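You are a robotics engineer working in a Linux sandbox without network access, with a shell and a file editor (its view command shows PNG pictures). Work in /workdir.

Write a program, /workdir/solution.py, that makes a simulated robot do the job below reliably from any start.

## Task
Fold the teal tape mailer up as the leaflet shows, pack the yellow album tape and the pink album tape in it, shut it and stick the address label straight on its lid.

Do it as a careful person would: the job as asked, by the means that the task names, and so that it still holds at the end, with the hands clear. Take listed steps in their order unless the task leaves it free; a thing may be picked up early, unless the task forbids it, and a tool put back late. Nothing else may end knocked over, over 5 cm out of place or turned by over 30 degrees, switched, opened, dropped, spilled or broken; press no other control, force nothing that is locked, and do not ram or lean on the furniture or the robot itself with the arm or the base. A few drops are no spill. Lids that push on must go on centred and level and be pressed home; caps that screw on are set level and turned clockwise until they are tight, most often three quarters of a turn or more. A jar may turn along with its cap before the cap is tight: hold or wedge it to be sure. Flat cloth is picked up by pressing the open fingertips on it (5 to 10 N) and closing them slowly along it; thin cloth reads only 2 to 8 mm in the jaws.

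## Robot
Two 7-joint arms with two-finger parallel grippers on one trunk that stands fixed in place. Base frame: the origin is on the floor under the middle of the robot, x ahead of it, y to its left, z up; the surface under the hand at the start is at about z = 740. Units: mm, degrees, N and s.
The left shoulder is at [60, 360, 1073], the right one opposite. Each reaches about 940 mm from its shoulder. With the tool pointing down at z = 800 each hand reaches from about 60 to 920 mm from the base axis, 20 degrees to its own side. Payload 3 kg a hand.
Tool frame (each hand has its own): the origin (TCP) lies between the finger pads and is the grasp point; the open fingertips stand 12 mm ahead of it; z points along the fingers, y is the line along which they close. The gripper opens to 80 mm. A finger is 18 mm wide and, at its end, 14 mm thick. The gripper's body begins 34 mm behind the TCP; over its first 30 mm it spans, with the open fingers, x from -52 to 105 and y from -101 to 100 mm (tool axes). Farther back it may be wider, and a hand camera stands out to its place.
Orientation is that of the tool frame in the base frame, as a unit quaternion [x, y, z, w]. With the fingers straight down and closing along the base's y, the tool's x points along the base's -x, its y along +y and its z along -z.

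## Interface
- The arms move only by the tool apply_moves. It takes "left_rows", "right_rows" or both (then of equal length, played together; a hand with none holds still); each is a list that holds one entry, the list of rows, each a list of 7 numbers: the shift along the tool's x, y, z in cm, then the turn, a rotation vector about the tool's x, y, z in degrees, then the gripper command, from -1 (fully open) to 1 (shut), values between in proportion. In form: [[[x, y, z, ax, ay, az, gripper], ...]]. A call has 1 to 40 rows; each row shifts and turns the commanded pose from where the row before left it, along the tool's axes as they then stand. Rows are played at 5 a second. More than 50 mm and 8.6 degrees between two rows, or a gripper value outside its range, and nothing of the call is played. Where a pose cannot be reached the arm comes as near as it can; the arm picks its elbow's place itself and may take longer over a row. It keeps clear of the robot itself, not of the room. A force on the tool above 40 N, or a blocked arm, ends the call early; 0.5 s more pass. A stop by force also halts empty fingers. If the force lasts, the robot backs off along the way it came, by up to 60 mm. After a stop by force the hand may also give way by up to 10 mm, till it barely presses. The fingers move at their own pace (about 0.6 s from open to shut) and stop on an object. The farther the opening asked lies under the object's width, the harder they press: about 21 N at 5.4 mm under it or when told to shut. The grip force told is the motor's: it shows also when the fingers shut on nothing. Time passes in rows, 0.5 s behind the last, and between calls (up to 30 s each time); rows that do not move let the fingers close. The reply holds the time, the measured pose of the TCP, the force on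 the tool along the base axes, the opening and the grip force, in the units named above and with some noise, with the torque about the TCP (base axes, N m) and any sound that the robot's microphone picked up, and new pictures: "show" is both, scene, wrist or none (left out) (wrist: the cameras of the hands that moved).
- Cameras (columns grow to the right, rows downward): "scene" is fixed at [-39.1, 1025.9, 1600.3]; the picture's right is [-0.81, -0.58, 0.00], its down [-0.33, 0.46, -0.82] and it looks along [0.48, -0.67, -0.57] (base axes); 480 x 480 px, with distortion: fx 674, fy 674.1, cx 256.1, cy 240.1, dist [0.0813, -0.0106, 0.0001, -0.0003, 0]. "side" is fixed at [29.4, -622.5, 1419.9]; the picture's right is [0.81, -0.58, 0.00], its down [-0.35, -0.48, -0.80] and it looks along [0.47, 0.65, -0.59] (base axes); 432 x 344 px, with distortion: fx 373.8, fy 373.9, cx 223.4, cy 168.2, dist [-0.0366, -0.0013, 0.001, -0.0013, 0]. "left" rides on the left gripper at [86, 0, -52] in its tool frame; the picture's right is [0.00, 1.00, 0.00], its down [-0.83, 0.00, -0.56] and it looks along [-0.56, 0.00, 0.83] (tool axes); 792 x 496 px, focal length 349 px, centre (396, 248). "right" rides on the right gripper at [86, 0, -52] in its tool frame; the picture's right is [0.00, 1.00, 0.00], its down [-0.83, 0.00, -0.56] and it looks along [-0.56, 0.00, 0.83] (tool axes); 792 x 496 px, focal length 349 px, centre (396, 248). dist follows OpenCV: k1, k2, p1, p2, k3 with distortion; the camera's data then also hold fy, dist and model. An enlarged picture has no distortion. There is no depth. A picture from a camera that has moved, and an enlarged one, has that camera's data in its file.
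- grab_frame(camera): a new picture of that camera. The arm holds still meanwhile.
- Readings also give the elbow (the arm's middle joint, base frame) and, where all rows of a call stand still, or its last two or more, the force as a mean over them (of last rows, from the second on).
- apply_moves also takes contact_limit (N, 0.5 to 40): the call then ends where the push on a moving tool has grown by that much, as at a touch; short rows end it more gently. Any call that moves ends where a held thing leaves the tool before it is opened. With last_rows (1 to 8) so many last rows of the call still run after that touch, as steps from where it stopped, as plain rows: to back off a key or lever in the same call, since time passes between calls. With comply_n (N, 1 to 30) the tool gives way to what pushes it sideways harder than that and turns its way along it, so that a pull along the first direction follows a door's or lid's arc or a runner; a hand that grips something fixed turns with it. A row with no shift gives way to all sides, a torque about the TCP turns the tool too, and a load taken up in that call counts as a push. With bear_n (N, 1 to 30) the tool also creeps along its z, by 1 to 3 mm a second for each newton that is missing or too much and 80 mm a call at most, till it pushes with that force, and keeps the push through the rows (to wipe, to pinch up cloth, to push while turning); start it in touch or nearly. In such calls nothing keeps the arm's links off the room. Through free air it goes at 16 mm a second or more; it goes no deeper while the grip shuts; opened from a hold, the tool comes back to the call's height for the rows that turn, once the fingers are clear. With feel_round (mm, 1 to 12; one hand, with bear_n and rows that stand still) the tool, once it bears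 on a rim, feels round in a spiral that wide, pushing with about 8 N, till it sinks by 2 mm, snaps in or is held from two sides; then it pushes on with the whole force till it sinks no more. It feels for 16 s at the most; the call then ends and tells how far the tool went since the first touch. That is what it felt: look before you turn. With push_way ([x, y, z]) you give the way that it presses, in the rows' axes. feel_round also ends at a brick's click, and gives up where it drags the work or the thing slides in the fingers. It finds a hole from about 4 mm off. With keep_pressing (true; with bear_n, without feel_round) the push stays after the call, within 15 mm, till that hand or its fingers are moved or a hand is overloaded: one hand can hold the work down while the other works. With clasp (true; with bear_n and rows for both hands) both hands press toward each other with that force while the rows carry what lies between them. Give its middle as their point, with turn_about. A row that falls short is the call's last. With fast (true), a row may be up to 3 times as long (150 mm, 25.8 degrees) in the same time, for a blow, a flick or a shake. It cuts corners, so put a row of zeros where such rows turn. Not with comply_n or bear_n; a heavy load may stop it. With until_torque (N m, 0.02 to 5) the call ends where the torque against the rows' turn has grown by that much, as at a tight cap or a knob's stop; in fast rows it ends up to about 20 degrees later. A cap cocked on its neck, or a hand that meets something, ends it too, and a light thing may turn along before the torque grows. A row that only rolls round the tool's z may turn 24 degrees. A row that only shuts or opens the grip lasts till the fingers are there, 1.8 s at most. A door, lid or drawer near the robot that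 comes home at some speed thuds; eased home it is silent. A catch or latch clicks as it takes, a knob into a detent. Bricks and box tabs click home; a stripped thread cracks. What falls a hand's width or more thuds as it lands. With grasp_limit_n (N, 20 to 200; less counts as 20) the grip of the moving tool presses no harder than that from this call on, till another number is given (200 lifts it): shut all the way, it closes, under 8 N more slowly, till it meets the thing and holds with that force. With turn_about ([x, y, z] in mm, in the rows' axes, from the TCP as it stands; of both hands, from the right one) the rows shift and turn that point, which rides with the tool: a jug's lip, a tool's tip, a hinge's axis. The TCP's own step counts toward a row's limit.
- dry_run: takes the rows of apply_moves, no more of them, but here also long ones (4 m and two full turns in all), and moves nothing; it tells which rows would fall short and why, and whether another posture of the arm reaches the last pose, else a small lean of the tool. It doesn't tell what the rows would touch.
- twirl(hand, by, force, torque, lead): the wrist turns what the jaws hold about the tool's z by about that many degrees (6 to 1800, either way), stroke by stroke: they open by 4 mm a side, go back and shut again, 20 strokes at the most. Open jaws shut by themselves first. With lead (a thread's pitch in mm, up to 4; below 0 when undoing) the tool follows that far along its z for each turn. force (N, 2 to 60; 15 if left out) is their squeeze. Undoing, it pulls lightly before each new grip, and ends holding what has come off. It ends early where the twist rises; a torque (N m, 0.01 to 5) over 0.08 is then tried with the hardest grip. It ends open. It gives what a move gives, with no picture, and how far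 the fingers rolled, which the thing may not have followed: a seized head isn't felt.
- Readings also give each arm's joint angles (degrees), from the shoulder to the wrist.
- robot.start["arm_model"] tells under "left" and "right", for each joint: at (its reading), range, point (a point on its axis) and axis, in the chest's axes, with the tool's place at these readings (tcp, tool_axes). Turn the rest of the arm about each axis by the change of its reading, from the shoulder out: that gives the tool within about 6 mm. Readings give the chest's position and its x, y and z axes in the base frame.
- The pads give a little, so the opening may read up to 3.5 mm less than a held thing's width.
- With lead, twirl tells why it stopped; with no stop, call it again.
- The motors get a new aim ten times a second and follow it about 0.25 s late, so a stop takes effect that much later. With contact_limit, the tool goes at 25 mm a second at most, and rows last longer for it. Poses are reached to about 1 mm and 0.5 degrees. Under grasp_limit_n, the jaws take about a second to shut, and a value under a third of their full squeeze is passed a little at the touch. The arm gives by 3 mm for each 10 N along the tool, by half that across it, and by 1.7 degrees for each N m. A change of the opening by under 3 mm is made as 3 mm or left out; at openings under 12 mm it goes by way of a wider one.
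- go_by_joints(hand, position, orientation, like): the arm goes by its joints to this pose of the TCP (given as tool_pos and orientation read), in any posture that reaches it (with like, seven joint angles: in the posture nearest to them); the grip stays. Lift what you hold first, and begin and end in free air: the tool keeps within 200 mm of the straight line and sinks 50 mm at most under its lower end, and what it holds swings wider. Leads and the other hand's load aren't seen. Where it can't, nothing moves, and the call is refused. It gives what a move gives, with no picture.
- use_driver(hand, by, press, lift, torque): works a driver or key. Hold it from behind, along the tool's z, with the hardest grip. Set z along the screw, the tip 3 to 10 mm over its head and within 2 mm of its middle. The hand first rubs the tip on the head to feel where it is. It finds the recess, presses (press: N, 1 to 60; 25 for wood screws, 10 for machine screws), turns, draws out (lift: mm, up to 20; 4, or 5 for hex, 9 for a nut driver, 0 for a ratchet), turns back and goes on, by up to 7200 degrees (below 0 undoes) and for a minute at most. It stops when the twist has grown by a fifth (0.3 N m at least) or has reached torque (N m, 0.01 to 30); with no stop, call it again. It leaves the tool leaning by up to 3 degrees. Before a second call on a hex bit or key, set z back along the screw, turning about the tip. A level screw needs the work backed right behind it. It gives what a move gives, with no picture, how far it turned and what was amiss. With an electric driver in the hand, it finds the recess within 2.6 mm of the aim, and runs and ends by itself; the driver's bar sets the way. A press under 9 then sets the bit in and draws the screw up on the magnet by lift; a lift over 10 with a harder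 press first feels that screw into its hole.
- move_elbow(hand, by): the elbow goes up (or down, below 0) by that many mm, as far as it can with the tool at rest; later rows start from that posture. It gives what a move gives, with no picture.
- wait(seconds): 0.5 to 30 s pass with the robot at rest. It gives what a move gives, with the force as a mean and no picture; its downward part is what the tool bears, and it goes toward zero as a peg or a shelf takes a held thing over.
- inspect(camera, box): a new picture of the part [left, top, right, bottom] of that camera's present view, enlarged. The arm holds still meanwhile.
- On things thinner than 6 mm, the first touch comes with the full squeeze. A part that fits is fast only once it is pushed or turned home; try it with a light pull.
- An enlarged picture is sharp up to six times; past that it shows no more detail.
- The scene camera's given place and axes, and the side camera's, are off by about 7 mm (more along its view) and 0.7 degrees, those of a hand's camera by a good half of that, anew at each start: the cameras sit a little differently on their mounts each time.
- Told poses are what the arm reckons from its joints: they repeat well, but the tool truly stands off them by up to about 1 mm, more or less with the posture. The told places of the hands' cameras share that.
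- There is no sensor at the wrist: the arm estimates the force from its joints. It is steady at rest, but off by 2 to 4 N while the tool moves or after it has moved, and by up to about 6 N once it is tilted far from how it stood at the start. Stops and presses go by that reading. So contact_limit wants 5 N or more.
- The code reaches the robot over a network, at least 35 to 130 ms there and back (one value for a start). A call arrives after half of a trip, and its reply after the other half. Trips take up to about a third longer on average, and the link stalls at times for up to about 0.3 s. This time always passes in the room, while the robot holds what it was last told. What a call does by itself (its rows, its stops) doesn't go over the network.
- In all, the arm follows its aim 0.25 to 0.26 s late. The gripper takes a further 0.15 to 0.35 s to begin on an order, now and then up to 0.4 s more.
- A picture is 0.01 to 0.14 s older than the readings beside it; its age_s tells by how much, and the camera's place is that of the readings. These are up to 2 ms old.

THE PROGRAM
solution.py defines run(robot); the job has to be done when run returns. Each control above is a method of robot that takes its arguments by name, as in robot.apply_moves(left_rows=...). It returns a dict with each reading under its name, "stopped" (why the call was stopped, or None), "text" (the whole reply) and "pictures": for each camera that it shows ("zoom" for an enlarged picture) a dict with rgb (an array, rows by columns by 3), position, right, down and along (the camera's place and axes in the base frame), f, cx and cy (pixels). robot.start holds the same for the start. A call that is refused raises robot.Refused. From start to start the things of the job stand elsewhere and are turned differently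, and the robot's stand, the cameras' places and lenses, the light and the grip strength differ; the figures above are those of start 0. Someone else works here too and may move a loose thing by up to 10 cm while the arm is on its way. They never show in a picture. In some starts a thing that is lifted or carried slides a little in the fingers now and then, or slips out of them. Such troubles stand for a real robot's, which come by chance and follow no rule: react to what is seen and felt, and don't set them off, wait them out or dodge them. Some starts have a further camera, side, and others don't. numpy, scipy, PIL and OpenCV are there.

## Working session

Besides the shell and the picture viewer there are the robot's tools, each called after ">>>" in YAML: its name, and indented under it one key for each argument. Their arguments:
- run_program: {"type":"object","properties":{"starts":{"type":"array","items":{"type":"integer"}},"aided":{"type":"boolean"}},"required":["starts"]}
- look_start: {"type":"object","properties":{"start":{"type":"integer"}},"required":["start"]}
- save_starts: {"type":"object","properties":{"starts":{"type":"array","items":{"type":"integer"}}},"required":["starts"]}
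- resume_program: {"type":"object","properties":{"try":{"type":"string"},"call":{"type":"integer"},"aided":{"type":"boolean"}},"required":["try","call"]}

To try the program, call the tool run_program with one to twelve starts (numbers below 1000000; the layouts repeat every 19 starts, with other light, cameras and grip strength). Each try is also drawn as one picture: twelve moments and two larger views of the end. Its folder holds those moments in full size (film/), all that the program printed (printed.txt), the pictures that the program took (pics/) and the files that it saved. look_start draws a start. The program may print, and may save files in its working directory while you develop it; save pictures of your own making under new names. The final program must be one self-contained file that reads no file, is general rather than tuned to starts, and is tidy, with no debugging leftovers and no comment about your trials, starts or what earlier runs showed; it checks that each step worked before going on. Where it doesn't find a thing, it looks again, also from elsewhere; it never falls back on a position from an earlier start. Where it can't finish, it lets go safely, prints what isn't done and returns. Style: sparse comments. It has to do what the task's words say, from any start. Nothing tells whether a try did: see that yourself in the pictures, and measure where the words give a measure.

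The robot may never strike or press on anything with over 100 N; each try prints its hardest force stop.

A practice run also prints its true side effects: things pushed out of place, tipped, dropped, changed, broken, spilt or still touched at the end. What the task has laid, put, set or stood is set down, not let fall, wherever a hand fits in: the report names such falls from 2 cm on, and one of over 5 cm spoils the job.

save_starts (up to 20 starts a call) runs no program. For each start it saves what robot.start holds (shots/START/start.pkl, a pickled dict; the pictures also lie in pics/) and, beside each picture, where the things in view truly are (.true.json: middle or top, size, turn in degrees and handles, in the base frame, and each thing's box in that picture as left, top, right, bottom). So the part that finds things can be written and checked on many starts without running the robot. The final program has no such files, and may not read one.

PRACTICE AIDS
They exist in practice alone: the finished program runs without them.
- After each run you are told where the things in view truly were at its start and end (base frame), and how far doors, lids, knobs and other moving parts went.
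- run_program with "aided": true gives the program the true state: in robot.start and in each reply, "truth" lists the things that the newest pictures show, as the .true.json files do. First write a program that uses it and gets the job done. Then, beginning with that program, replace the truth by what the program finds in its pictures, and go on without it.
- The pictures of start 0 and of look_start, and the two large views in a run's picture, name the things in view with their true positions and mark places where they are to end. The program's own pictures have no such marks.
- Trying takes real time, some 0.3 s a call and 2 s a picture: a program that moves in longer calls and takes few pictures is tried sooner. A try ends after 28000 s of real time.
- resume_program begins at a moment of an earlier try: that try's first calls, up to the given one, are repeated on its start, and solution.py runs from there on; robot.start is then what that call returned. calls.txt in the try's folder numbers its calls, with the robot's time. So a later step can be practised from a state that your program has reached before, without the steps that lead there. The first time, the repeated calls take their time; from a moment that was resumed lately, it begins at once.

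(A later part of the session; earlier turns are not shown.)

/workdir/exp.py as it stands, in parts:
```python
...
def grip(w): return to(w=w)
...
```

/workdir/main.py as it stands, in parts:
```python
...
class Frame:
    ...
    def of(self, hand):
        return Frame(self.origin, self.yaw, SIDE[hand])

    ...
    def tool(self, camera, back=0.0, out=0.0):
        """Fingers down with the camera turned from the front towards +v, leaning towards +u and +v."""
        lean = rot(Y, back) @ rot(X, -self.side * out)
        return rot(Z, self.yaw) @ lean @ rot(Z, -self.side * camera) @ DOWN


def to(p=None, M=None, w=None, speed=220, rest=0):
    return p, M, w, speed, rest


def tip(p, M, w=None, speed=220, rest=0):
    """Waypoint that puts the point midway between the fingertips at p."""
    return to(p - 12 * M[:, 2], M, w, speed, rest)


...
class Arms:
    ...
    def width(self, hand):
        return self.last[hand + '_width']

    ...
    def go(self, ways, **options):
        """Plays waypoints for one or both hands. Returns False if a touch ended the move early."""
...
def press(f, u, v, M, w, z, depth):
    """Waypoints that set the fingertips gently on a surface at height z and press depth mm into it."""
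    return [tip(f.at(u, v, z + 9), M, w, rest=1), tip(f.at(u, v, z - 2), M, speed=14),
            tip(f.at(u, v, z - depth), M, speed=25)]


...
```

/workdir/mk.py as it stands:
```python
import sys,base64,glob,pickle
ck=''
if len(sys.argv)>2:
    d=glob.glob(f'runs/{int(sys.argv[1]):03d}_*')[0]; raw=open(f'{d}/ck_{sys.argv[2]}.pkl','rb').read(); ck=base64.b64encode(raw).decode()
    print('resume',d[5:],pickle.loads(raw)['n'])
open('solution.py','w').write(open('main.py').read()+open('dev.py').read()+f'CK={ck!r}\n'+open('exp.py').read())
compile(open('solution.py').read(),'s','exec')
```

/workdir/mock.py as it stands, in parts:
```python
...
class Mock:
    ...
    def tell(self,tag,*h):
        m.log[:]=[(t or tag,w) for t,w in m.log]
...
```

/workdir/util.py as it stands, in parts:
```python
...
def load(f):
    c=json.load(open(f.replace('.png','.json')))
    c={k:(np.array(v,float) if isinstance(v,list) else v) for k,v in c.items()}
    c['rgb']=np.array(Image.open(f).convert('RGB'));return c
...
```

```bash
cd /workdir; cat runs/052_*/printed.txt; ls runs/052_*; ls runs/052_*/film; echo; cat runs/045_*/printed.txt | tail -40; echo; cat runs/050_*/printed.txt
```

```text
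pinch #116 t208 R(-58.4,-54.8,41.7) F(3,-0,-0) w2.9 box(0,-1,3) y0 t1 bw=88 fw=90 lbe=74
left #117 t212 L(-69.1,129.5,120.5) F(-0,0,1) w0.0 box(0,-1,4) y0 t2 bw=88 fw=89 llw=-6
fe10 #119 t214 L(-62.9,120.1,39.5) F(-2,-1,1) w0.0 box(1,-2,4) y-1 t2 bw=88 fw=89 lbe=74 lfe=8
fe45 #120 t215 L(-44.2,120.9,39.3) F(-3,-1,1) w0.0 box(5,-6,2) y-5 t1 bw=88 fw=89 lbe=74 lfe=17
fe90 #121 t217 L(-21.8,98.7,39.1) F(-2,1,2) w0.0 box(1,-1,3) y-1 t2 bw=88 fw=89 lbe=74 lfe=89 llw=-6
fe155 #122 t218 L(-29.7,63.6,39.3) F(-1,1,2) w0.0 box(0,-1,3) y0 t2 bw=88 fw=89 lbe=74 lfe=151 llw=-6
fef #124 t222 L(-0.3,110.2,89.7) F(-1,1,1) w0.0 box(0,0,3) y0 t2 fw=89 lbe=74 lfe=86 llw=-6
[ck p1 #124]
tilt #125 t225 L(-90.9,200.4,89.7) F(-0,-0,2) w0.0 R(-17.2,-55.1,102.0) F(0,-1,-2) w2.9 box(13,-1,38) y0 t30 bw=88 fw=89 lfe=85
l10 #127 t228 L(-23.8,200.6,58.4) F(-2,0,0) w0.0 box(14,-1,38) y0 t30 bw=88 fw=89 lbe=74 lfe=85 low=6 lwt=2
l25 #128 t229 L(-9.3,195.6,79.7) F(-2,-2,0) w0.0 box(15,0,39) y-1 t31 bw=88 fw=89 lbe=74 lfe=85 low=17 lwt=5
l45 #129 t230 L(12.4,176.0,104.8) F(-3,0,1) w0.0 box(15,0,38) y-2 t32 bw=86 fw=88 lbe=80 lfe=85 low=36 lwt=8
l65 #130 t231 L(29.3,145.1,123.2) F(-3,3,1) w0.0 box(13,0,38) y-1 t32 bw=86 fw=87 lbe=85 lfe=86 llw=-6 low=59 lwt=7
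l80 #131 t232 L(38.3,117.7,131.0) F(-2,2,2) w0.0 box(13,1,38) y-1 t33 bw=87 fw=87 lbe=88 lfe=88 llw=-6 low=77 lwt=6
l92 #132 t233 L(42.0,94.4,134.4) F(-2,1,1) w0.0 box(13,1,38) y-1 t32 bw=87 fw=87 lbe=90 lfe=90 llw=-6 low=90 lwt=6
l100 #133 t234 L(42.8,78.7,133.9) F(-0,5,2) w0.0 box(14,1,39) y-1 t32 fw=87 lbe=90 lfe=90 llw=-6 low=90 lwt=29
flat #136 t241 L(-59.0,205.0,110.4) F(-0,-1,1) w0.0 R(-60.9,-54.3,42.5) F(2,3,6) w2.9 box(0,2,7) y0 t3 bw=87 fw=87 lfe=86 low=47 lwt=12
[ck p2 #136]
r90 #138 t245 L(0.3,105.3,109.3) F(-1,3,1) w53.8 box(1,1,3) y0 t1 fw=89 lbe=90 lfe=90 llw=-6 low=90 lwt=23
v51 #139 t246 L(0.1,85.9,91.3) F(-2,3,2) w53.6 box(1,1,3) y0 t1 fw=89 lbe=90 lfe=90 llw=-6 low=90 lwt=49
v37 #140 t247 L(-0.1,71.5,67.3) F(0,1,4) w53.9 box(1,1,2) y0 t0 fw=89 lbe=90 lfe=90 llw=-6 low=90 lwt=78
v33 #141 t248 L(0.2,66.2,46.8) F(-0,-0,4) w51.0 box(0,0,1) y0 t0 bw=88 fw=89 lbe=90 lfe=90 llw=-6 low=90 lwt=99
v41 #142 t249 L(0.5,70.5,32.6) F(-1,-2,4) w44.0 box(0,0,1) y0 t0 bw=88 fw=89 lbe=90 lfe=90 llw=-6 low=90 lwt=99
v52 #143 t250 L(0.1,75.3,25.6) F(-2,-2,4) w33.3 box(0,0,1) y0 t0 bw=88 fw=89 lbe=90 lfe=90 llw=-6 low=90 lwt=99
sq18 #144 t252 L(-0.4,81.1,25.3) F(-2,-6,3) w21.7 box(0,2,2) y0 t0 bw=88 fw=89 lbe=89 lfe=89 llw=-6 low=89 lwt=95
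sq #145 t254 L(-0.2,83.4,28.7) F(-2,-5,1) w16.9 box(0,3,3) y0 t1 bw=88 fw=89 lbe=89 lfe=89 llw=-6 low=89 lwt=81
[ck second #145]
calls.txt
ck_p1.pkl
ck_p2.pkl
ck_second.pkl
film
film.png
printed.txt
solution.py
00_199s.png
01_199s.png
02_212s.png
03_212s.png
04_225s.png
05_225s.png
06_238s.png
07_238s.png
08_252s.png
09_252s.png
10_254s.png
11_254s.png

pinch #53 t90 L(-56.9,69.6,24.7) F(2,-0,1) w2.9 R(-56.6,-59.9,35.0) F(-4,-2,0) w2.7 box(1,0,2) y1 t0 bw=74 fw=88 lbe=74
rel #54 t95 L(-59.8,70.3,23.7) F(-0,-0,3) w2.9 R(-69.1,-129.8,120.4) F(0,-0,-1) w0.0 box(1,0,2) y0 t0 bw=73 fw=79 lbe=74
[ck q2 #54]
be #55 t98 R(60.9,-105.0,38.7) F(1,0,0) w79.9 box(1,0,2) y0 t0 bw=73 fw=79 lbe=74
be1 #56 t100 R(-4.7,-90.7,40.4) F(3,-2,-0) w60.3 box(0,-1,2) y0 t0 fw=80 lbe=74 rbe=66
beo #57 t103 R(43.7,-150.3,42.4) F(-0,-1,-0) w0.0 box(1,0,2) y0 t0 fw=79 lbe=74 rbe=30
be45 #58 t104 R(54.6,-118.9,40.4) F(1,-1,-1) w0.0 box(2,0,2) y1 t0 fw=79 lbe=74 rbe=52
be90 #59 t106 R(31.9,-99.7,44.0) F(0,-1,-0) w0.0 box(0,-1,2) y0 t0 fw=79 lbe=74 rbe=90
be140 #60 t108 R(34.1,-71.6,44.6) F(-1,-1,1) w0.0 box(1,0,2) y1 t0 bw=76 fw=79 lbe=74 rbe=134
bef #62 t112 R(0.0,-110.5,89.8) F(0,-0,-3) w0.0 box(1,0,2) y0 t0 fw=79 lbe=74 rbe=76
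fe10 #64 t116 R(-63.1,-121.4,40.2) F(-1,-1,-1) w0.0 box(4,1,2) y2 t0 fw=79 lbe=74 rbe=76 rfe=14
fe45 #65 t117 R(-44.0,-121.8,40.0) F(-2,1,0) w0.0 box(6,4,2) y4 t0 fw=79 lbe=74 rbe=76 rfe=34
fe90 #66 t118 R(-21.2,-100.0,40.2) F(0,-1,0) w0.0 box(3,1,2) y2 t0 fw=79 lbe=74 rbe=76 rfe=88
fe150 #67 t119 R(-28.2,-67.0,40.3) F(0,-3,-1) w0.0 box(1,0,2) y1 t0 bw=73 fw=79 lbe=74 rbe=76 rfe=142
fef #69 t124 R(0.0,-110.6,89.6) F(0,2,-1) w0.0 box(1,0,2) y0 t0 fw=79 lbe=74 rbe=76 rfe=80
[ck q3 #69]
tilt #70 t127 R(-90.0,-200.7,90.2) F(1,1,-0) w0.0 L(-31.9,69.7,89.5) F(-1,-0,2) w2.9 box(11,0,35) y0 t35 bw=68 fw=65 lbe=74 rfe=80
l #72 t133 R(43.4,-74.3,133.8) F(-0,-1,-1) w0.0 L(-31.4,70.5,89.7) F(1,0,4) w2.9 box(13,1,35) y1 t35 fw=64 lbe=74 rbe=111 rfe=110 riw=8 row=99 rwt=11
flat #75 t139 R(-59.4,-205.5,110.0) F(-0,-1,-2) w0.0 L(-65.3,69.0,21.6) F(-1,0,6) w2.9 box(2,-1,1) y0 t0 bw=63 fw=64 lbe=74 rfe=80 row=51
[ck q4 #75]
u90 #76 t143 L(-59.3,69.4,24.8) F(-1,-1,2) w2.9 R(66.4,-30.6,202.9) F(0,-0,-2) w0.0 box(1,0,2) y0 t0 bw=89 fw=81 lbe=74 lid=2
u103 #77 t145 L(-59.5,69.5,24.4) F(-2,-0,1) w2.9 R(21.3,-30.9,198.6) F(1,-0,-0) w0.0 box(0,0,6) y0 t5 bw=92 fw=86 lbe=74 lid=9
lean0 #78 t146 L(-57.4,69.2,24.3) F(-5,-0,0) w2.9 box(-1,-1,2) y-1 t1 bw=92 fw=90 lbe=74 lid=12 llw=-8 tuck=7
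lean4 #79 t147 L(-55.5,69.8,25.5) F(-5,-0,2) w3.4 box(-2,-2,2) y-2 t1 bw=91 fw=91 lbe=74 lid=14 llw=-13 tuck=10
lean7 #80 t148 L(-53.4,69.5,25.1) F(-5,1,4) w3.8 box(-3,-4,2) y-4 t0 bw=92 fw=92 lbe=74 lid=11 llw=-21 tuck=10
held #81 t151 L(-52.6,69.5,26.4) F(-1,-3,6) w3.4 R(0.3,-201.5,149.0) F(1,-1,0) w0.0 box(2,-2,3) y-1 t1 bw=91 fw=92 lbe=78 llw=-6
held #82 t155 L(-52.4,69.7,26.4) F(-1,-2,6) w3.4 R(0.5,-201.2,149.1) F(1,-1,0) w0.0 box(2,-2,3) y-1 t1 bw=91 fw=92 lbe=78 llw=-6
[ck q5 #83]
r90 #84 t158 R(0.3,-125.4,90.6) F(1,-1,-1) w35.8 L(-52.3,69.8,26.4) F(-0,-1,6) w3.2 box(2,-1,3) y-1 t1 fw=92 lbe=79 rbe=89 rfe=89 riw=5 row=86 rwt=5
v77 #85 t159 R(0.7,-103.1,90.6) F(0,-5,-3) w35.1 L(-52.1,70.2,26.7) F(-2,2,6) w3.4 box(2,-1,4) y-1 t2 fw=92 lbe=79 rbe=90 rfe=90 riw=12 row=90 rwt=20
v63 #86 t161 R(0.1,-88.9,79.9) F(0,-5,-1) w35.3 L(-52.1,70.3,26.3) F(-2,0,6) w3.4 box(2,-1,3) y-1 t1 fw=92 lbe=80 rbe=90 rfe=90 riw=11 row=90 rwt=49
v52 #87 t162 R(0.5,-77.4,64.9) F(2,-4,5) w35.4 L(-52.1,70.2,25.8) F(0,0,5) w3.2 box(3,0,2) y-1 t1 fw=92 lbe=80 rbe=90 rfe=90 riw=22 row=90 rwt=68
v47 #88 t163 R(0.0,-72.7,46.0) F(0,0,2) w38.6 L(-52.5,69.9,25.8) F(0,0,6) w3.6 box(3,0,2) y-1 t1 bw=91 fw=91 lbe=81 rbe=90 rfe=90 riw=57 row=90 rwt=69
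v52 #89 t164 R(0.4,-75.5,38.5) F(-1,2,2) w33.0 L(-52.5,69.7,25.9) F(0,0,6) w3.5 box(3,-1,3) y0 t1 bw=91 fw=91 lbe=82 rbe=90 rfe=90 riw=72 row=90 rwt=69
v57 #90 t165 R(0.3,-77.7,33.3) F(0,1,2) w27.3 L(-52.5,69.6,25.9) F(0,0,6) w3.5 box(3,-1,3) y0 t1 bw=91 fw=91 lbe=82 rbe=90 rfe=90 riw=83 row=90 rwt=70
[ck down #90]
sq16 #91 t167 R(-0.2,-84.8,27.8) F(-1,2,1) w15.0 L(-52.5,69.6,26.0) F(0,0,6) w3.5 box(4,-1,3) y0 t1 fw=91 lbe=82 rbe=90 rfe=90 riw=105 row=90 rwt=70
sq #93 t169 R(-0.4,-85.3,27.8) F(-1,-0,0) w9.2 L(-52.4,69.8,26.3) F(0,1,6) w3.4 box(3,0,3) y0 t1 fw=91 lbe=79 rbe=90 rfe=90 riw=111 row=90 rwt=69
[ck rolled #94]

lean0 #108 t190 R(0.3,-85.1,88.8) F(1,-1,-1) w40.3 box(1,0,2) y0 t0 fw=89 lbe=74 rbe=90 rfe=90 riw=106 row=90 rwt=73
    [('right wall top', 72.9), ('right inner wall', 106.1), ('right outer wall', 89.8), ('front wall', 89.2)] []
z18 #110 t193 R(-0.2,-83.9,19.8) F(0,-3,2) w30.2 box(1,0,2) y0 t0 bw=83 fw=89 lbe=74 rbe=90 rfe=90 riw=106 row=90 rwt=73
    [('right inner wall', 106.1), ('right outer wall', 90.2), ('right wall top', 73.0), ('front wall', 89.3), ('back wall', 82.9)] []
z14 #111 t194 R(-0.0,-83.4,18.9) F(-2,-3,11) w30.2 box(1,0,2) y0 t0 bw=83 fw=89 lbe=74 rbe=90 rfe=90 riw=100 row=90 rwt=79
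    [('right inner wall', 100.2), ('right outer wall', 90.4), ('right wall top', 79.0), ('front wall', 89.3), ('back wall', 83.2)] []
z11 #112 t195 R(0.1,-83.0,18.4) F(-2,-4,19) w30.2 box(1,0,2) y0 t0 bw=84 fw=89 lbe=74 rbe=90 rfe=90 riw=98 row=90 rwt=83 heard: click, click
    [('right inner wall', 97.5), ('right outer wall', 90.4), ('right wall top', 82.8), ('front wall', 89.3), ('back wall', 83.5)] ['heard: click, click']
z8 #113 t197 R(0.3,-82.6,17.8) F(-3,-5,24) w30.2 box(1,0,2) y0 t0 bw=84 fw=89 lbe=74 rbe=90 rfe=90 riw=92 row=90 rwt=88
    [('right inner wall', 91.9), ('right outer wall', 90.4), ('right wall top', 88.5), ('front wall', 89.3), ('back wall', 84.0)] []
sq #114 t199 R(0.4,-84.3,17.6) F(-4,-9,26) w9.5 box(1,0,2) y0 t0 bw=87 fw=89 lbe=74 rbe=90 rfe=90 riw=90 row=90 rwt=91
    [('right outer wall', 90.4), ('right inner wall', 89.9), ('right wall top', 90.6), ('front wall', 89.3), ('back wall', 87.3)] []
up #115 t203 R(-0.5,-84.4,90.2) F(-0,-0,-1) w40.5 box(0,0,2) y0 t0 fw=90 lbe=74 rbe=90 rfe=90 riw=90 row=90 rwt=89
    [('right wall top', 89.3), ('right inner wall', 90.0), ('right outer wall', 89.5), ('front wall', 89.5)] []
[ck first #115]
```

View /workdir/start0/pics/000_scene.png

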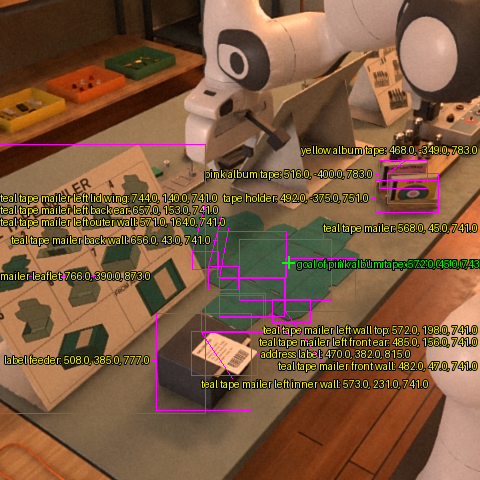

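```bash
cd /workdir; cat > e1.py <<'EOF'
def experiment(j):
    A,B='left','right'; a,b=j.box.of(A),j.box.of(B)
    def at(v,z,out,w=None,**k): return tip(a.at(0,v,z),a.tool(0,0,out),w,**k)
    j.go({A:[grip(26),at(79,23,0,speed=20),to(w=0,rest=3)]}); j.tell('sq',A,B)
    j.go({A:[at(81,23,0,speed=10,rest=8)]}); j.tell('wait',A,B)
    for o,v in ((3,82),(6,83),(9,84),(12,84)):
        j.go({A:[at(v,23,o,speed=10,rest=1)]}); j.tell(f'o{o}',A,B)
    j.go({A:[at(85,23,0,speed=10,rest=3)]}); j.tell('o0',A,B)
    j.mark('sheared')
    if j.arms.width(A)>12: return
    j.go({A:[grip(14),at(85,21,0,speed=30),to(w=0,rest=3),at(85,15,0,speed=10,rest=3)]}); j.tell('press',A)
    j.go({A:[grip(20),at(85,10,0,speed=10,rest=4)]}); j.tell('home',A)
    j.go({A:[at(85,90,0,speed=80)]}); j.tell('up',A)
    j.mark('second')
EOF
cat s1.py s2.py s3.py s4.py e1.py > exp.py; python3 mk.py 52 second
```

```text
resume 052_start0 145
```

>>> resume_program:
  try: "052_start0"
  call: 145
  aided: true

```text
start 0: the program ran to its end; ended at 274 s after 10 calls; force stops 0; side effects: tape mailer front is still touched; picture: runs/053_start0/film.png
truly, at the start (base frame, mm): teal tape mailer middle [568.0, 45.0, 741.0], turned -91.0 degrees; yellow album tape middle [468.0, -349.0, 783.0], turned -136.0 degrees; teal tape mailer inside top [572.0, 45.0, 743.0], turned -91.0 degrees; pink album tape middle [516.0, -400.0, 783.0], turned -136.0 degrees; address label middle [470.0, 382.0, 815.0], turned -85.0 degrees; teal tape mailer left wall top middle [572.0, 198.0, 741.0], turned to 0.0 degrees (shut 90.0, open 0.0); teal tape mailer left outer wall middle [571.0, 164.0, 741.0], turned to -0.0 degrees (shut 90.0, open 0.0); teal tape mailer left inner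 wall middle [573.0, 231.0, 741.0], turned to 0.0 degrees (shut 90.0, open 0.0); teal tape mailer left back ear middle [657.0, 153.0, 741.0], turned to 0.0 degrees (shut 90.0, open 0.0); teal tape mailer left front ear middle [485.0, 156.0, 741.0], turned to -0.0 degrees (shut 90.0, open 0.0); tape holder middle [492.0, -375.0, 751.0], turned -136.0 degrees; teal tape mailer left lid wing middle [744.0, 140.0, 741.0], turned to 0.0 degrees (shut 90.0, open 0.0); mailer leaflet middle [766.0, 390.0, 873.0], turned -88.0 degrees; teal tape mailer back wall middle [656.0, 43.0, 741.0], turned to -0.0 degrees (shut 90.0, open 0.0); label feeder middle [508.0, 385.0, 777.0], turned -85.0 degrees; teal tape mailer front wall middle [482.0, 47.0, 741.0], turned to 0.0 degrees (shut 90.0, open 0.0)
truly, at the end (base frame, mm): teal tape mailer middle [469.0, 27.0, 742.0], turned -90.0 degrees; yellow album tape middle [468.0, -349.0, 783.0], turned -136.0 degrees; teal tape mailer inside top [473.0, 27.0, 743.0], turned -90.0 degrees; pink album tape middle [516.0, -400.0, 783.0], turned -136.0 degrees; address label middle [470.0, 382.0, 815.0], turned -85.0 degrees; teal tape mailer left wall top middle [469.0, 112.0, 803.0], turned to 88.7 degrees (shut 90.0, open 0.0); teal tape mailer front wall middle [413.0, 26.0, 772.0], turned to 89.3 degrees (shut 90.0, open 0.0); teal tape mailer right wall top middle [470.0, -59.0, 803.0], turned to 89.3 degrees (shut 90.0, open 0.0); teal tape mailer left lid wing middle [529.0, 127.0, 858.0], turned to -6.1 degrees (shut 90.0, open 0.0); teal tape mailer right inner wall middle [470.0, -55.0, 773.0], turned to 90.0 degrees (shut 90.0, open 0.0); teal tape mailer right outer wall middle [470.0, -62.0, 772.0], turned to 89.5 degrees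 (shut 90.0, open 0.0); teal tape mailer left outer wall middle [469.0, 115.0, 772.0], turned to 89.5 degrees (shut 90.0, open 0.0); teal tape mailer left back ear middle [501.0, 112.0, 771.0], turned to 89.5 degrees (shut 90.0, open 0.0); teal tape mailer left front ear middle [437.0, 112.0, 771.0], turned to 89.5 degrees (shut 90.0, open 0.0); teal tape mailer right back ear middle [502.0, -58.0, 771.0], turned to 89.5 degrees (shut 90.0, open 0.0); teal tape mailer lid middle [527.0, 27.0, 857.0], turned to 0.3 degrees (shut 90.0, open 0.0)
truly, parts that move: teal tape mailer left wall top turns from 90 (shut) to 0 (open) degrees: 0 at the start, 0 to 99.4 on the way, 88.7 at the end; teal tape mailer left outer wall turns from 90 (shut) to 0 (open) degrees: -0 at the start, -0 to 90.4 on the way, 89.5 at the end; teal tape mailer left inner wall turns from 90 (shut) to 0 (open) degrees: 0 at the start, 0 to 0 on the way, 0 at the end; teal tape mailer left back ear turns from 90 (shut) to 0 (open) degrees: 0 at the start, 0 to 90.1 on the way, 89.5 at the end; teal tape mailer left front ear turns from 90 (shut) to 0 (open) degrees: -0 at the start, -0 to 150.6 on the way, 89.5 at the end; teal tape mailer left lid wing turns from 90 (shut) to 0 (open) degrees: 0 at the start, -6.1 to 0 on the way, -6.1 at the end; teal tape mailer back wall turns from 90 (shut) to 0 (open) degrees: -0 at the start, -0 to 89.2 on the way, 89.2 at the end; teal tape mailer front wall turns from 90 (shut) to 0 (open) degrees: 0 at the start, 0 to 89.5 on the way, 89.3 at the end
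sq #146 t257 L(0.4,80.1,23.4) F(0,2,5) w18.1 R(-57.8,-54.8,41.5) F(1,0,4) w2.9 box(0,0,2) y0 t0 bw=88 fw=89 lbe=90 lfe=90 llw=-6 low=90 lwt=78
wait #147 t260 L(0.6,82.5,23.2) F(1,1,6) w13.7 R(-57.9,-55.0,41.3) F(1,-0,4) w2.9 box(0,0,2) y0 t0 bw=88 fw=89 lbe=90 lfe=90 llw=-6 low=90 lwt=71
o3 #148 t260 L(0.5,83.6,23.1) F(1,2,1) w9.4 R(-58.1,-55.8,41.4) F(1,-4,4) w2.9 box(-1,-1,1) y0 t0 bw=87 fw=89 lbe=90 lfe=90 llw=-6 low=90 lwt=70
o6 #149 t261 L(0.4,83.2,23.1) F(-0,-0,4) w10.2 R(-58.1,-55.7,41.4) F(1,-2,4) w2.9 box(-1,-1,1) y0 t0 bw=87 fw=89 lbe=90 lfe=90 llw=-6 low=90 lwt=69
o9 #150 t262 L(-0.0,83.3,23.1) F(2,-2,6) w11.2 R(-58.1,-55.2,41.4) F(2,-1,4) w2.9 box(-1,0,1) y1 t0 bw=87 fw=89 lbe=90 lfe=90 llw=-6 low=90 lwt=69
o12 #151 t263 L(0.1,83.3,23.1) F(1,-5,5) w12.2 R(-58.0,-54.8,41.4) F(3,1,4) w2.9 box(-1,0,1) y1 t0 bw=87 fw=89 lbe=90 lfe=90 llw=-6 low=90 lwt=68
o0 #152 t266 L(0.2,84.9,22.0) F(1,0,2) w9.4 R(-57.9,-54.9,41.4) F(2,0,4) w2.9 box(-1,0,2) y1 t0 bw=89 fw=89 lbe=90 lfe=90 llw=-6 low=90 lwt=81 heard: click, click
[ck sheared #152]
press #153 t269 L(0.4,84.5,21.0) F(-5,3,22) w9.4 box(-1,0,1) y0 t0 bw=89 fw=89 lbe=90 lfe=90 llw=-6 low=90 lwt=81
home #154 t272 L(0.6,83.3,17.6) F(-6,3,27) w20.4 box(-1,0,1) y0 t0 bw=89 fw=89 lbe=90 lfe=90 llw=-6 low=90 lwt=90
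up #155 t274 L(-0.8,84.6,88.1) F(-1,-0,1) w20.4 box(-1,0,2) y0 t0 fw=89 lbe=90 lfe=90 llw=-6 low=90 lwt=89
[ck second #155]
```

```bash
cd /workdir
python3 - <<'EOF'
import json,glob
for f in sorted(glob.glob('shots/0/pics/*.true.json')):
    d=json.load(open(f)); 
    print(f, type(d))
    for t in (d if isinstance(d,list) else d.get('things',d)):
        print('   ',t)
EOF
```

```text
shots/0/pics/000_left.true.json <class 'dict'>
    {'name': 'teal tape mailer', 'centre': [568.0, 45.0, 741.0], 'size': [176.0, 113.0, 3.0], 'yaw': -91.0, 'tilt': 0, 'foot_top_z': [740.0, 743.0], 'box': [123, 7, 342, 147]}
    {'name': 'yellow album tape', 'centre': [468.0, -349.0, 783.0], 'size': [109.0, 70.0, 17.0], 'yaw': -136.0, 'tilt': 90, 'foot_top_z': [748.0, 818.0]}
    {'name': 'teal tape mailer inside', 'top': [572.0, 45.0, 743.0], 'size': [132.0, 86.0], 'yaw': -91.0}
    {'name': 'pink album tape', 'centre': [516.0, -400.0, 783.0], 'size': [109.0, 70.0, 17.0], 'yaw': -136.0, 'tilt': 90, 'foot_top_z': [748.0, 818.0]}
    {'name': 'address label', 'centre': [470.0, 382.0, 815.0], 'size': [60.0, 90.0, 0.0], 'yaw': -85.0, 'tilt': 0, 'foot_top_z': [814.0, 816.0], 'box': [644, 0, 740, 20]}
    {'name': 'teal tape mailer left wall top', 'centre': [572.0, 198.0, 741.0], 'moves': 'turns', 'axis': [1.0, -0.02, 0.0], 'pivot': [572.0, 194.0, 741.0], 'now': 0.0, 'shut_open': [90.0, 0.0], 'box': [401, 20, 413, 145]}
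    {'name': 'teal tape mailer left outer wall', 'centre': [571.0, 164.0, 741.0], 'moves': 'turns', 'axis': [1.0, -0.02, 0.0], 'pivot': [570.0, 133.0, 741.0], 'now': -0.0, 'shut_open': [90.0, 0.0], 'box': [334, 12, 407, 149]}
    {'name': 'teal tape mailer left inner wall', 'centre': [573.0, 231.0, 741.0], 'handles': [[573.0, 253.0, 741.0]], 'moves': 'turns', 'axis': [1.0, -0.02, 0.0], 'pivot': [572.0, 201.0, 741.0], 'now': 0.0, 'shut_open': [90.0, 0.0], 'box': [408, 20, 483, 145]}
    {'name': 'teal tape mailer left back ear', 'centre': [657.0, 153.0, 741.0], 'handles': [[653.0, 172.0, 741.0]], 'moves': 'turns', 'axis': [1.0, -0.02, 0.0], 'pivot': [658.0, 128.0, 741.0], 'now': 0.0, 'shut_open': [90.0, 0.0], 'box': [339, 149, 390, 198]}
    {'name': 'teal tape mailer left front ear', 'centre': [485.0, 156.0, 741.0], 'handles': [[490.0, 176.0, 741.0]], 'moves': 'turns', 'axis': [1.0, -0.02, 0.0], 'pivot': [483.0, 132.0, 741.0], 'now': -0.0, 'shut_open': [90.0, 0.0], 'box': [329, 0, 392, 11]}
    {'name': 'tape holder', 'centre': [492.0, -375.0, 751.0], 'size': [120.0, 125.0, 22.0], 'yaw': -136.0, 'tilt': 0, 'foot_top_z': [740.0, 762.0]}
    {'name': 'teal tape mailer left lid wing', 'centre': [744.0, 140.0, 741.0], 'handles': [[756.0, 162.0, 741.0]], 'moves': 'turns', 'axis': [1.0, -0.02, 0.0], 'pivot': [741.0, 118.0, 741.0], 'now': 0.0, 'shut_open': [90.0, 0.0], 'box': [336, 201, 382, 272]}
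    {'name': 'mailer leaflet', 'centre': [766.0, 390.0, 873.0], 'size': [420.0, 193.0, 265.0], 'yaw': -88.0, 'tilt': 0, 'foot_top_z': [740.0, 1005.0], 'box': [386, 179, 792, 496]}
    {'name': 'teal tape mailer back wall', 'centre': [656.0, 43.0, 741.0], 'moves': 'turns', 'axis': [-0.02, -1.0, 0.0], 'pivot': [625.0, 44.0, 741.0], 'now': -0.0, 'shut_open': [90.0, 0.0], 'box': [172, 142, 344, 200]}
    {'name': 'label feeder', 'centre': [508.0, 385.0, 777.0], 'size': [120.0, 118.0, 75.0], 'yaw': -85.0, 'tilt': 0, 'foot_top_z': [740.0, 815.0], 'box': [549, 0, 780, 103]}
    {'name': 'teal tape mailer front wall', 'centre': [482.0, 47.0, 741.0], 'moves': 'turns', 'axis': [0.02, 1.0, 0.0], 'pivot': [512.0, 46.0, 741.0], 'now': 0.0, 'shut_open': [90.0, 0.0], 'box': [125, 0, 331, 14]}
shots/0/pics/000_right.true.json <class 'dict'>
    {'name': 'teal tape mailer', 'centre': [568.0, 45.0, 741.0], 'size': [176.0, 113.0, 3.0], 'yaw': -91.0, 'tilt': 0, 'foot_top_z': [740.0, 743.0], 'box': [572, 175, 763, 262]}
    {'name': 'yellow album tape', 'centre': [468.0, -349.0, 783.0], 'size': [109.0, 70.0, 17.0], 'yaw': -136.0, 'tilt': 90, 'foot_top_z': [748.0, 818.0], 'box': [244, 93, 363, 210]}
    {'name': 'teal tape mailer inside', 'top': [572.0, 45.0, 743.0], 'size': [132.0, 86.0], 'yaw': -91.0}
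    {'name': 'pink album tape', 'centre': [516.0, -400.0, 783.0], 'size': [109.0, 70.0, 17.0], 'yaw': -136.0, 'tilt': 90, 'foot_top_z': [748.0, 818.0], 'box': [200, 145, 320, 252]}
    {'name': 'address label', 'centre': [470.0, 382.0, 815.0], 'size': [60.0, 90.0, 0.0], 'yaw': -85.0, 'tilt': 0, 'foot_top_z': [814.0, 816.0]}
    {'name': 'teal tape mailer left wall top', 'centre': [572.0, 198.0, 741.0], 'moves': 'turns', 'axis': [1.0, -0.02, 0.0], 'pivot': [572.0, 194.0, 741.0], 'now': 0.0, 'shut_open': [90.0, 0.0], 'box': [758, 215, 792, 262]}
    {'name': 'teal tape mailer left outer wall', 'centre': [571.0, 164.0, 741.0], 'moves': 'turns', 'axis': [1.0, -0.02, 0.0], 'pivot': [570.0, 133.0, 741.0], 'now': -0.0, 'shut_open': [90.0, 0.0], 'box': [709, 178, 792, 264]}
    {'name': 'teal tape mailer left inner wall', 'centre': [573.0, 231.0, 741.0], 'handles': [[573.0, 253.0, 741.0]], 'moves': 'turns', 'axis': [1.0, -0.02, 0.0], 'pivot': [572.0, 201.0, 741.0], 'now': 0.0, 'shut_open': [90.0, 0.0], 'box': [762, 223, 792, 261]}
    {'name': 'teal tape mailer left back ear', 'centre': [657.0, 153.0, 741.0], 'handles': [[653.0, 172.0, 741.0]], 'moves': 'turns', 'axis': [1.0, -0.02, 0.0], 'pivot': [658.0, 128.0, 741.0], 'now': 0.0, 'shut_open': [90.0, 0.0], 'box': [684, 263, 743, 296]}
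    {'name': 'teal tape mailer left front ear', 'centre': [485.0, 156.0, 741.0], 'handles': [[490.0, 176.0, 741.0]], 'moves': 'turns', 'axis': [1.0, -0.02, 0.0], 'pivot': [483.0, 132.0, 741.0], 'now': -0.0, 'shut_open': [90.0, 0.0], 'box': [762, 132, 792, 178]}
    {'name': 'tape holder', 'centre': [492.0, -375.0, 751.0], 'size': [120.0, 125.0, 22.0], 'yaw': -136.0, 'tilt': 0, 'foot_top_z': [740.0, 762.0], 'box': [216, 70, 380, 219]}
    {'name': 'teal tape mailer left lid wing', 'centre': [744.0, 140.0, 741.0], 'handles': [[756.0, 162.0, 741.0]], 'moves': 'turns', 'axis': [1.0, -0.02, 0.0], 'pivot': [741.0, 118.0, 741.0], 'now': 0.0, 'shut_open': [90.0, 0.0], 'box': [646, 298, 696, 346]}
    {'name': 'mailer leaflet', 'centre': [766.0, 390.0, 873.0], 'size': [420.0, 193.0, 265.0], 'yaw': -88.0, 'tilt': 0, 'foot_top_z': [740.0, 1005.0], 'box': [665, 291, 792, 455]}
    {'name': 'teal tape mailer back wall', 'centre': [656.0, 43.0, 741.0], 'moves': 'turns', 'axis': [-0.02, -1.0, 0.0], 'pivot': [625.0, 44.0, 741.0], 'now': -0.0, 'shut_open': [90.0, 0.0], 'box': [560, 259, 706, 298]}
    {'name': 'label feeder', 'centre': [508.0, 385.0, 777.0], 'size': [120.0, 118.0, 75.0], 'yaw': -85.0, 'tilt': 0, 'foot_top_z': [740.0, 815.0]}
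    {'name': 'teal tape mailer front wall', 'centre': [482.0, 47.0, 741.0], 'moves': 'turns', 'axis': [0.02, 1.0, 0.0], 'pivot': [512.0, 46.0, 741.0], 'now': 0.0, 'shut_open': [90.0, 0.0], 'box': [606, 119, 792, 180]}
shots/0/pics/000_scene.true.json <class 'dict'>
    {'name': 'teal tape mailer', 'centre': [568.0, 45.0, 741.0], 'size': [176.0, 113.0, 3.0], 'yaw': -91.0, 'tilt': 0, 'foot_top_z': [740.0, 743.0], 'box': [239, 239, 331, 300]}
    {'name': 'yellow album tape', 'centre': [468.0, -349.0, 783.0], 'size': [109.0, 70.0, 17.0], 'yaw': -136.0, 'tilt': 90, 'foot_top_z': [748.0, 818.0], 'box': [387, 173, 438, 203]}
    {'name': 'teal tape mailer inside', 'top': [572.0, 45.0, 743.0], 'size': [132.0, 86.0], 'yaw': -91.0}
    {'name': 'pink album tape', 'centre': [516.0, -400.0, 783.0], 'size': [109.0, 70.0, 17.0], 'yaw': -136.0, 'tilt': 90, 'foot_top_z': [748.0, 818.0], 'box': [379, 160, 427, 188]}
    {'name': 'address label', 'centre': [470.0, 382.0, 815.0], 'size': [60.0, 90.0, 0.0], 'yaw': -85.0, 'tilt': 0, 'foot_top_z': [814.0, 816.0], 'box': [191, 331, 257, 375]}
    {'name': 'teal tape mailer left wall top', 'centre': [572.0, 198.0, 741.0], 'moves': 'turns', 'axis': [1.0, -0.02, 0.0], 'pivot': [572.0, 194.0, 741.0], 'now': 0.0, 'shut_open': [90.0, 0.0], 'box': [219, 293, 265, 317]}
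    {'name': 'teal tape mailer left outer wall', 'centre': [571.0, 164.0, 741.0], 'moves': 'turns', 'axis': [1.0, -0.02, 0.0], 'pivot': [570.0, 133.0, 741.0], 'now': -0.0, 'shut_open': [90.0, 0.0], 'box': [219, 278, 284, 316]}
    {'name': 'teal tape mailer left inner wall', 'centre': [573.0, 231.0, 741.0], 'handles': [[573.0, 253.0, 741.0]], 'moves': 'turns', 'axis': [1.0, -0.02, 0.0], 'pivot': [572.0, 201.0, 741.0], 'now': 0.0, 'shut_open': [90.0, 0.0], 'box': [201, 295, 263, 332]}
    {'name': 'teal tape mailer left back ear', 'centre': [657.0, 153.0, 741.0], 'handles': [[653.0, 172.0, 741.0]], 'moves': 'turns', 'axis': [1.0, -0.02, 0.0], 'pivot': [658.0, 128.0, 741.0], 'now': 0.0, 'shut_open': [90.0, 0.0], 'box': [208, 266, 238, 289]}
    {'name': 'teal tape mailer left front ear', 'centre': [485.0, 156.0, 741.0], 'handles': [[490.0, 176.0, 741.0]], 'moves': 'turns', 'axis': [1.0, -0.02, 0.0], 'pivot': [483.0, 132.0, 741.0], 'now': -0.0, 'shut_open': [90.0, 0.0], 'box': [272, 299, 310, 322]}
    {'name': 'tape holder', 'centre': [492.0, -375.0, 751.0], 'size': [120.0, 125.0, 22.0], 'yaw': -136.0, 'tilt': 0, 'foot_top_z': [740.0, 762.0], 'box': [375, 180, 438, 212]}
    {'name': 'teal tape mailer left lid wing', 'centre': [744.0, 140.0, 741.0], 'handles': [[756.0, 162.0, 741.0]], 'moves': 'turns', 'axis': [1.0, -0.02, 0.0], 'pivot': [741.0, 118.0, 741.0], 'now': 0.0, 'shut_open': [90.0, 0.0], 'box': [192, 251, 218, 269]}
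    {'name': 'mailer leaflet', 'centre': [766.0, 390.0, 873.0], 'size': [420.0, 193.0, 265.0], 'yaw': -88.0, 'tilt': 0, 'foot_top_z': [740.0, 1005.0], 'box': [-3, 144, 205, 413]}
    {'name': 'teal tape mailer back wall', 'centre': [656.0, 43.0, 741.0], 'moves': 'turns', 'axis': [-0.02, -1.0, 0.0], 'pivot': [625.0, 44.0, 741.0], 'now': -0.0, 'shut_open': [90.0, 0.0], 'box': [217, 231, 286, 277]}
    {'name': 'label feeder', 'centre': [508.0, 385.0, 777.0], 'size': [120.0, 118.0, 75.0], 'yaw': -85.0, 'tilt': 0, 'foot_top_z': [740.0, 815.0], 'box': [156, 313, 251, 410]}
    {'name': 'teal tape mailer front wall', 'centre': [482.0, 47.0, 741.0], 'moves': 'turns', 'axis': [0.02, 1.0, 0.0], 'pivot': [512.0, 46.0, 741.0], 'now': 0.0, 'shut_open': [90.0, 0.0], 'box': [285, 258, 355, 311]}
shots/0/pics/000_side.true.json <class 'dict'>
    {'name': 'teal tape mailer', 'centre': [568.0, 45.0, 741.0], 'size': [176.0, 113.0, 3.0], 'yaw': -91.0, 'tilt': 0, 'foot_top_z': [740.0, 743.0], 'box': [204, 159, 271, 204]}
    {'name': 'yellow album tape', 'centre': [468.0, -349.0, 783.0], 'size': [109.0, 70.0, 17.0], 'yaw': -136.0, 'tilt': 90, 'foot_top_z': [748.0, 818.0], 'box': [308, 247, 323, 312]}
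    {'name': 'teal tape mailer inside', 'top': [572.0, 45.0, 743.0], 'size': [132.0, 86.0], 'yaw': -91.0}
    {'name': 'pink album tape', 'centre': [516.0, -400.0, 783.0], 'size': [109.0, 70.0, 17.0], 'yaw': -136.0, 'tilt': 90, 'foot_top_z': [748.0, 818.0], 'box': [340, 252, 361, 318]}
    {'name': 'address label', 'centre': [470.0, 382.0, 815.0], 'size': [60.0, 90.0, 0.0], 'yaw': -85.0, 'tilt': 0, 'foot_top_z': [814.0, 816.0], 'box': [134, 113, 167, 129]}
    {'name': 'teal tape mailer left wall top', 'centre': [572.0, 198.0, 741.0], 'moves': 'turns', 'axis': [1.0, -0.02, 0.0], 'pivot': [572.0, 194.0, 741.0], 'now': 0.0, 'shut_open': [90.0, 0.0], 'box': [193, 150, 223, 161]}
    {'name': 'teal tape mailer left outer wall', 'centre': [571.0, 164.0, 741.0], 'moves': 'turns', 'axis': [1.0, -0.02, 0.0], 'pivot': [570.0, 133.0, 741.0], 'now': -0.0, 'shut_open': [90.0, 0.0], 'box': [193, 150, 234, 172]}
    {'name': 'teal tape mailer left inner wall', 'centre': [573.0, 231.0, 741.0], 'handles': [[573.0, 253.0, 741.0]], 'moves': 'turns', 'axis': [1.0, -0.02, 0.0], 'pivot': [572.0, 201.0, 741.0], 'now': 0.0, 'shut_open': [90.0, 0.0], 'box': [185, 141, 222, 160]}
    {'name': 'teal tape mailer left back ear', 'centre': [657.0, 153.0, 741.0], 'handles': [[653.0, 172.0, 741.0]], 'moves': 'turns', 'axis': [1.0, -0.02, 0.0], 'pivot': [658.0, 128.0, 741.0], 'now': 0.0, 'shut_open': [90.0, 0.0], 'box': [227, 148, 250, 159]}
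    {'name': 'teal tape mailer left front ear', 'centre': [485.0, 156.0, 741.0], 'handles': [[490.0, 176.0, 741.0]], 'moves': 'turns', 'axis': [1.0, -0.02, 0.0], 'pivot': [483.0, 132.0, 741.0], 'now': -0.0, 'shut_open': [90.0, 0.0], 'box': [183, 164, 203, 178]}
    {'name': 'tape holder', 'centre': [492.0, -375.0, 751.0], 'size': [120.0, 125.0, 22.0], 'yaw': -136.0, 'tilt': 0, 'foot_top_z': [740.0, 762.0], 'box': [298, 261, 363, 325]}
    {'name': 'teal tape mailer left lid wing', 'centre': [744.0, 140.0, 741.0], 'handles': [[756.0, 162.0, 741.0]], 'moves': 'turns', 'axis': [1.0, -0.02, 0.0], 'pivot': [741.0, 118.0, 741.0], 'now': 0.0, 'shut_open': [90.0, 0.0], 'box': [250, 142, 269, 154]}
    {'name': 'mailer leaflet', 'centre': [766.0, 390.0, 873.0], 'size': [420.0, 193.0, 265.0], 'yaw': -88.0, 'tilt': 0, 'foot_top_z': [740.0, 1005.0], 'box': [171, 55, 266, 147]}
    {'name': 'teal tape mailer back wall', 'centre': [656.0, 43.0, 741.0], 'moves': 'turns', 'axis': [-0.02, -1.0, 0.0], 'pivot': [625.0, 44.0, 741.0], 'now': -0.0, 'shut_open': [90.0, 0.0], 'box': [235, 153, 287, 188]}
    {'name': 'label feeder', 'centre': [508.0, 385.0, 777.0], 'size': [120.0, 118.0, 75.0], 'yaw': -85.0, 'tilt': 0, 'foot_top_z': [740.0, 815.0], 'box': [137, 106, 185, 148]}
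    {'name': 'teal tape mailer front wall', 'centre': [482.0, 47.0, 741.0], 'moves': 'turns', 'axis': [0.02, 1.0, 0.0], 'pivot': [512.0, 46.0, 741.0], 'now': 0.0, 'shut_open': [90.0, 0.0], 'box': [187, 172, 239, 212]}
```

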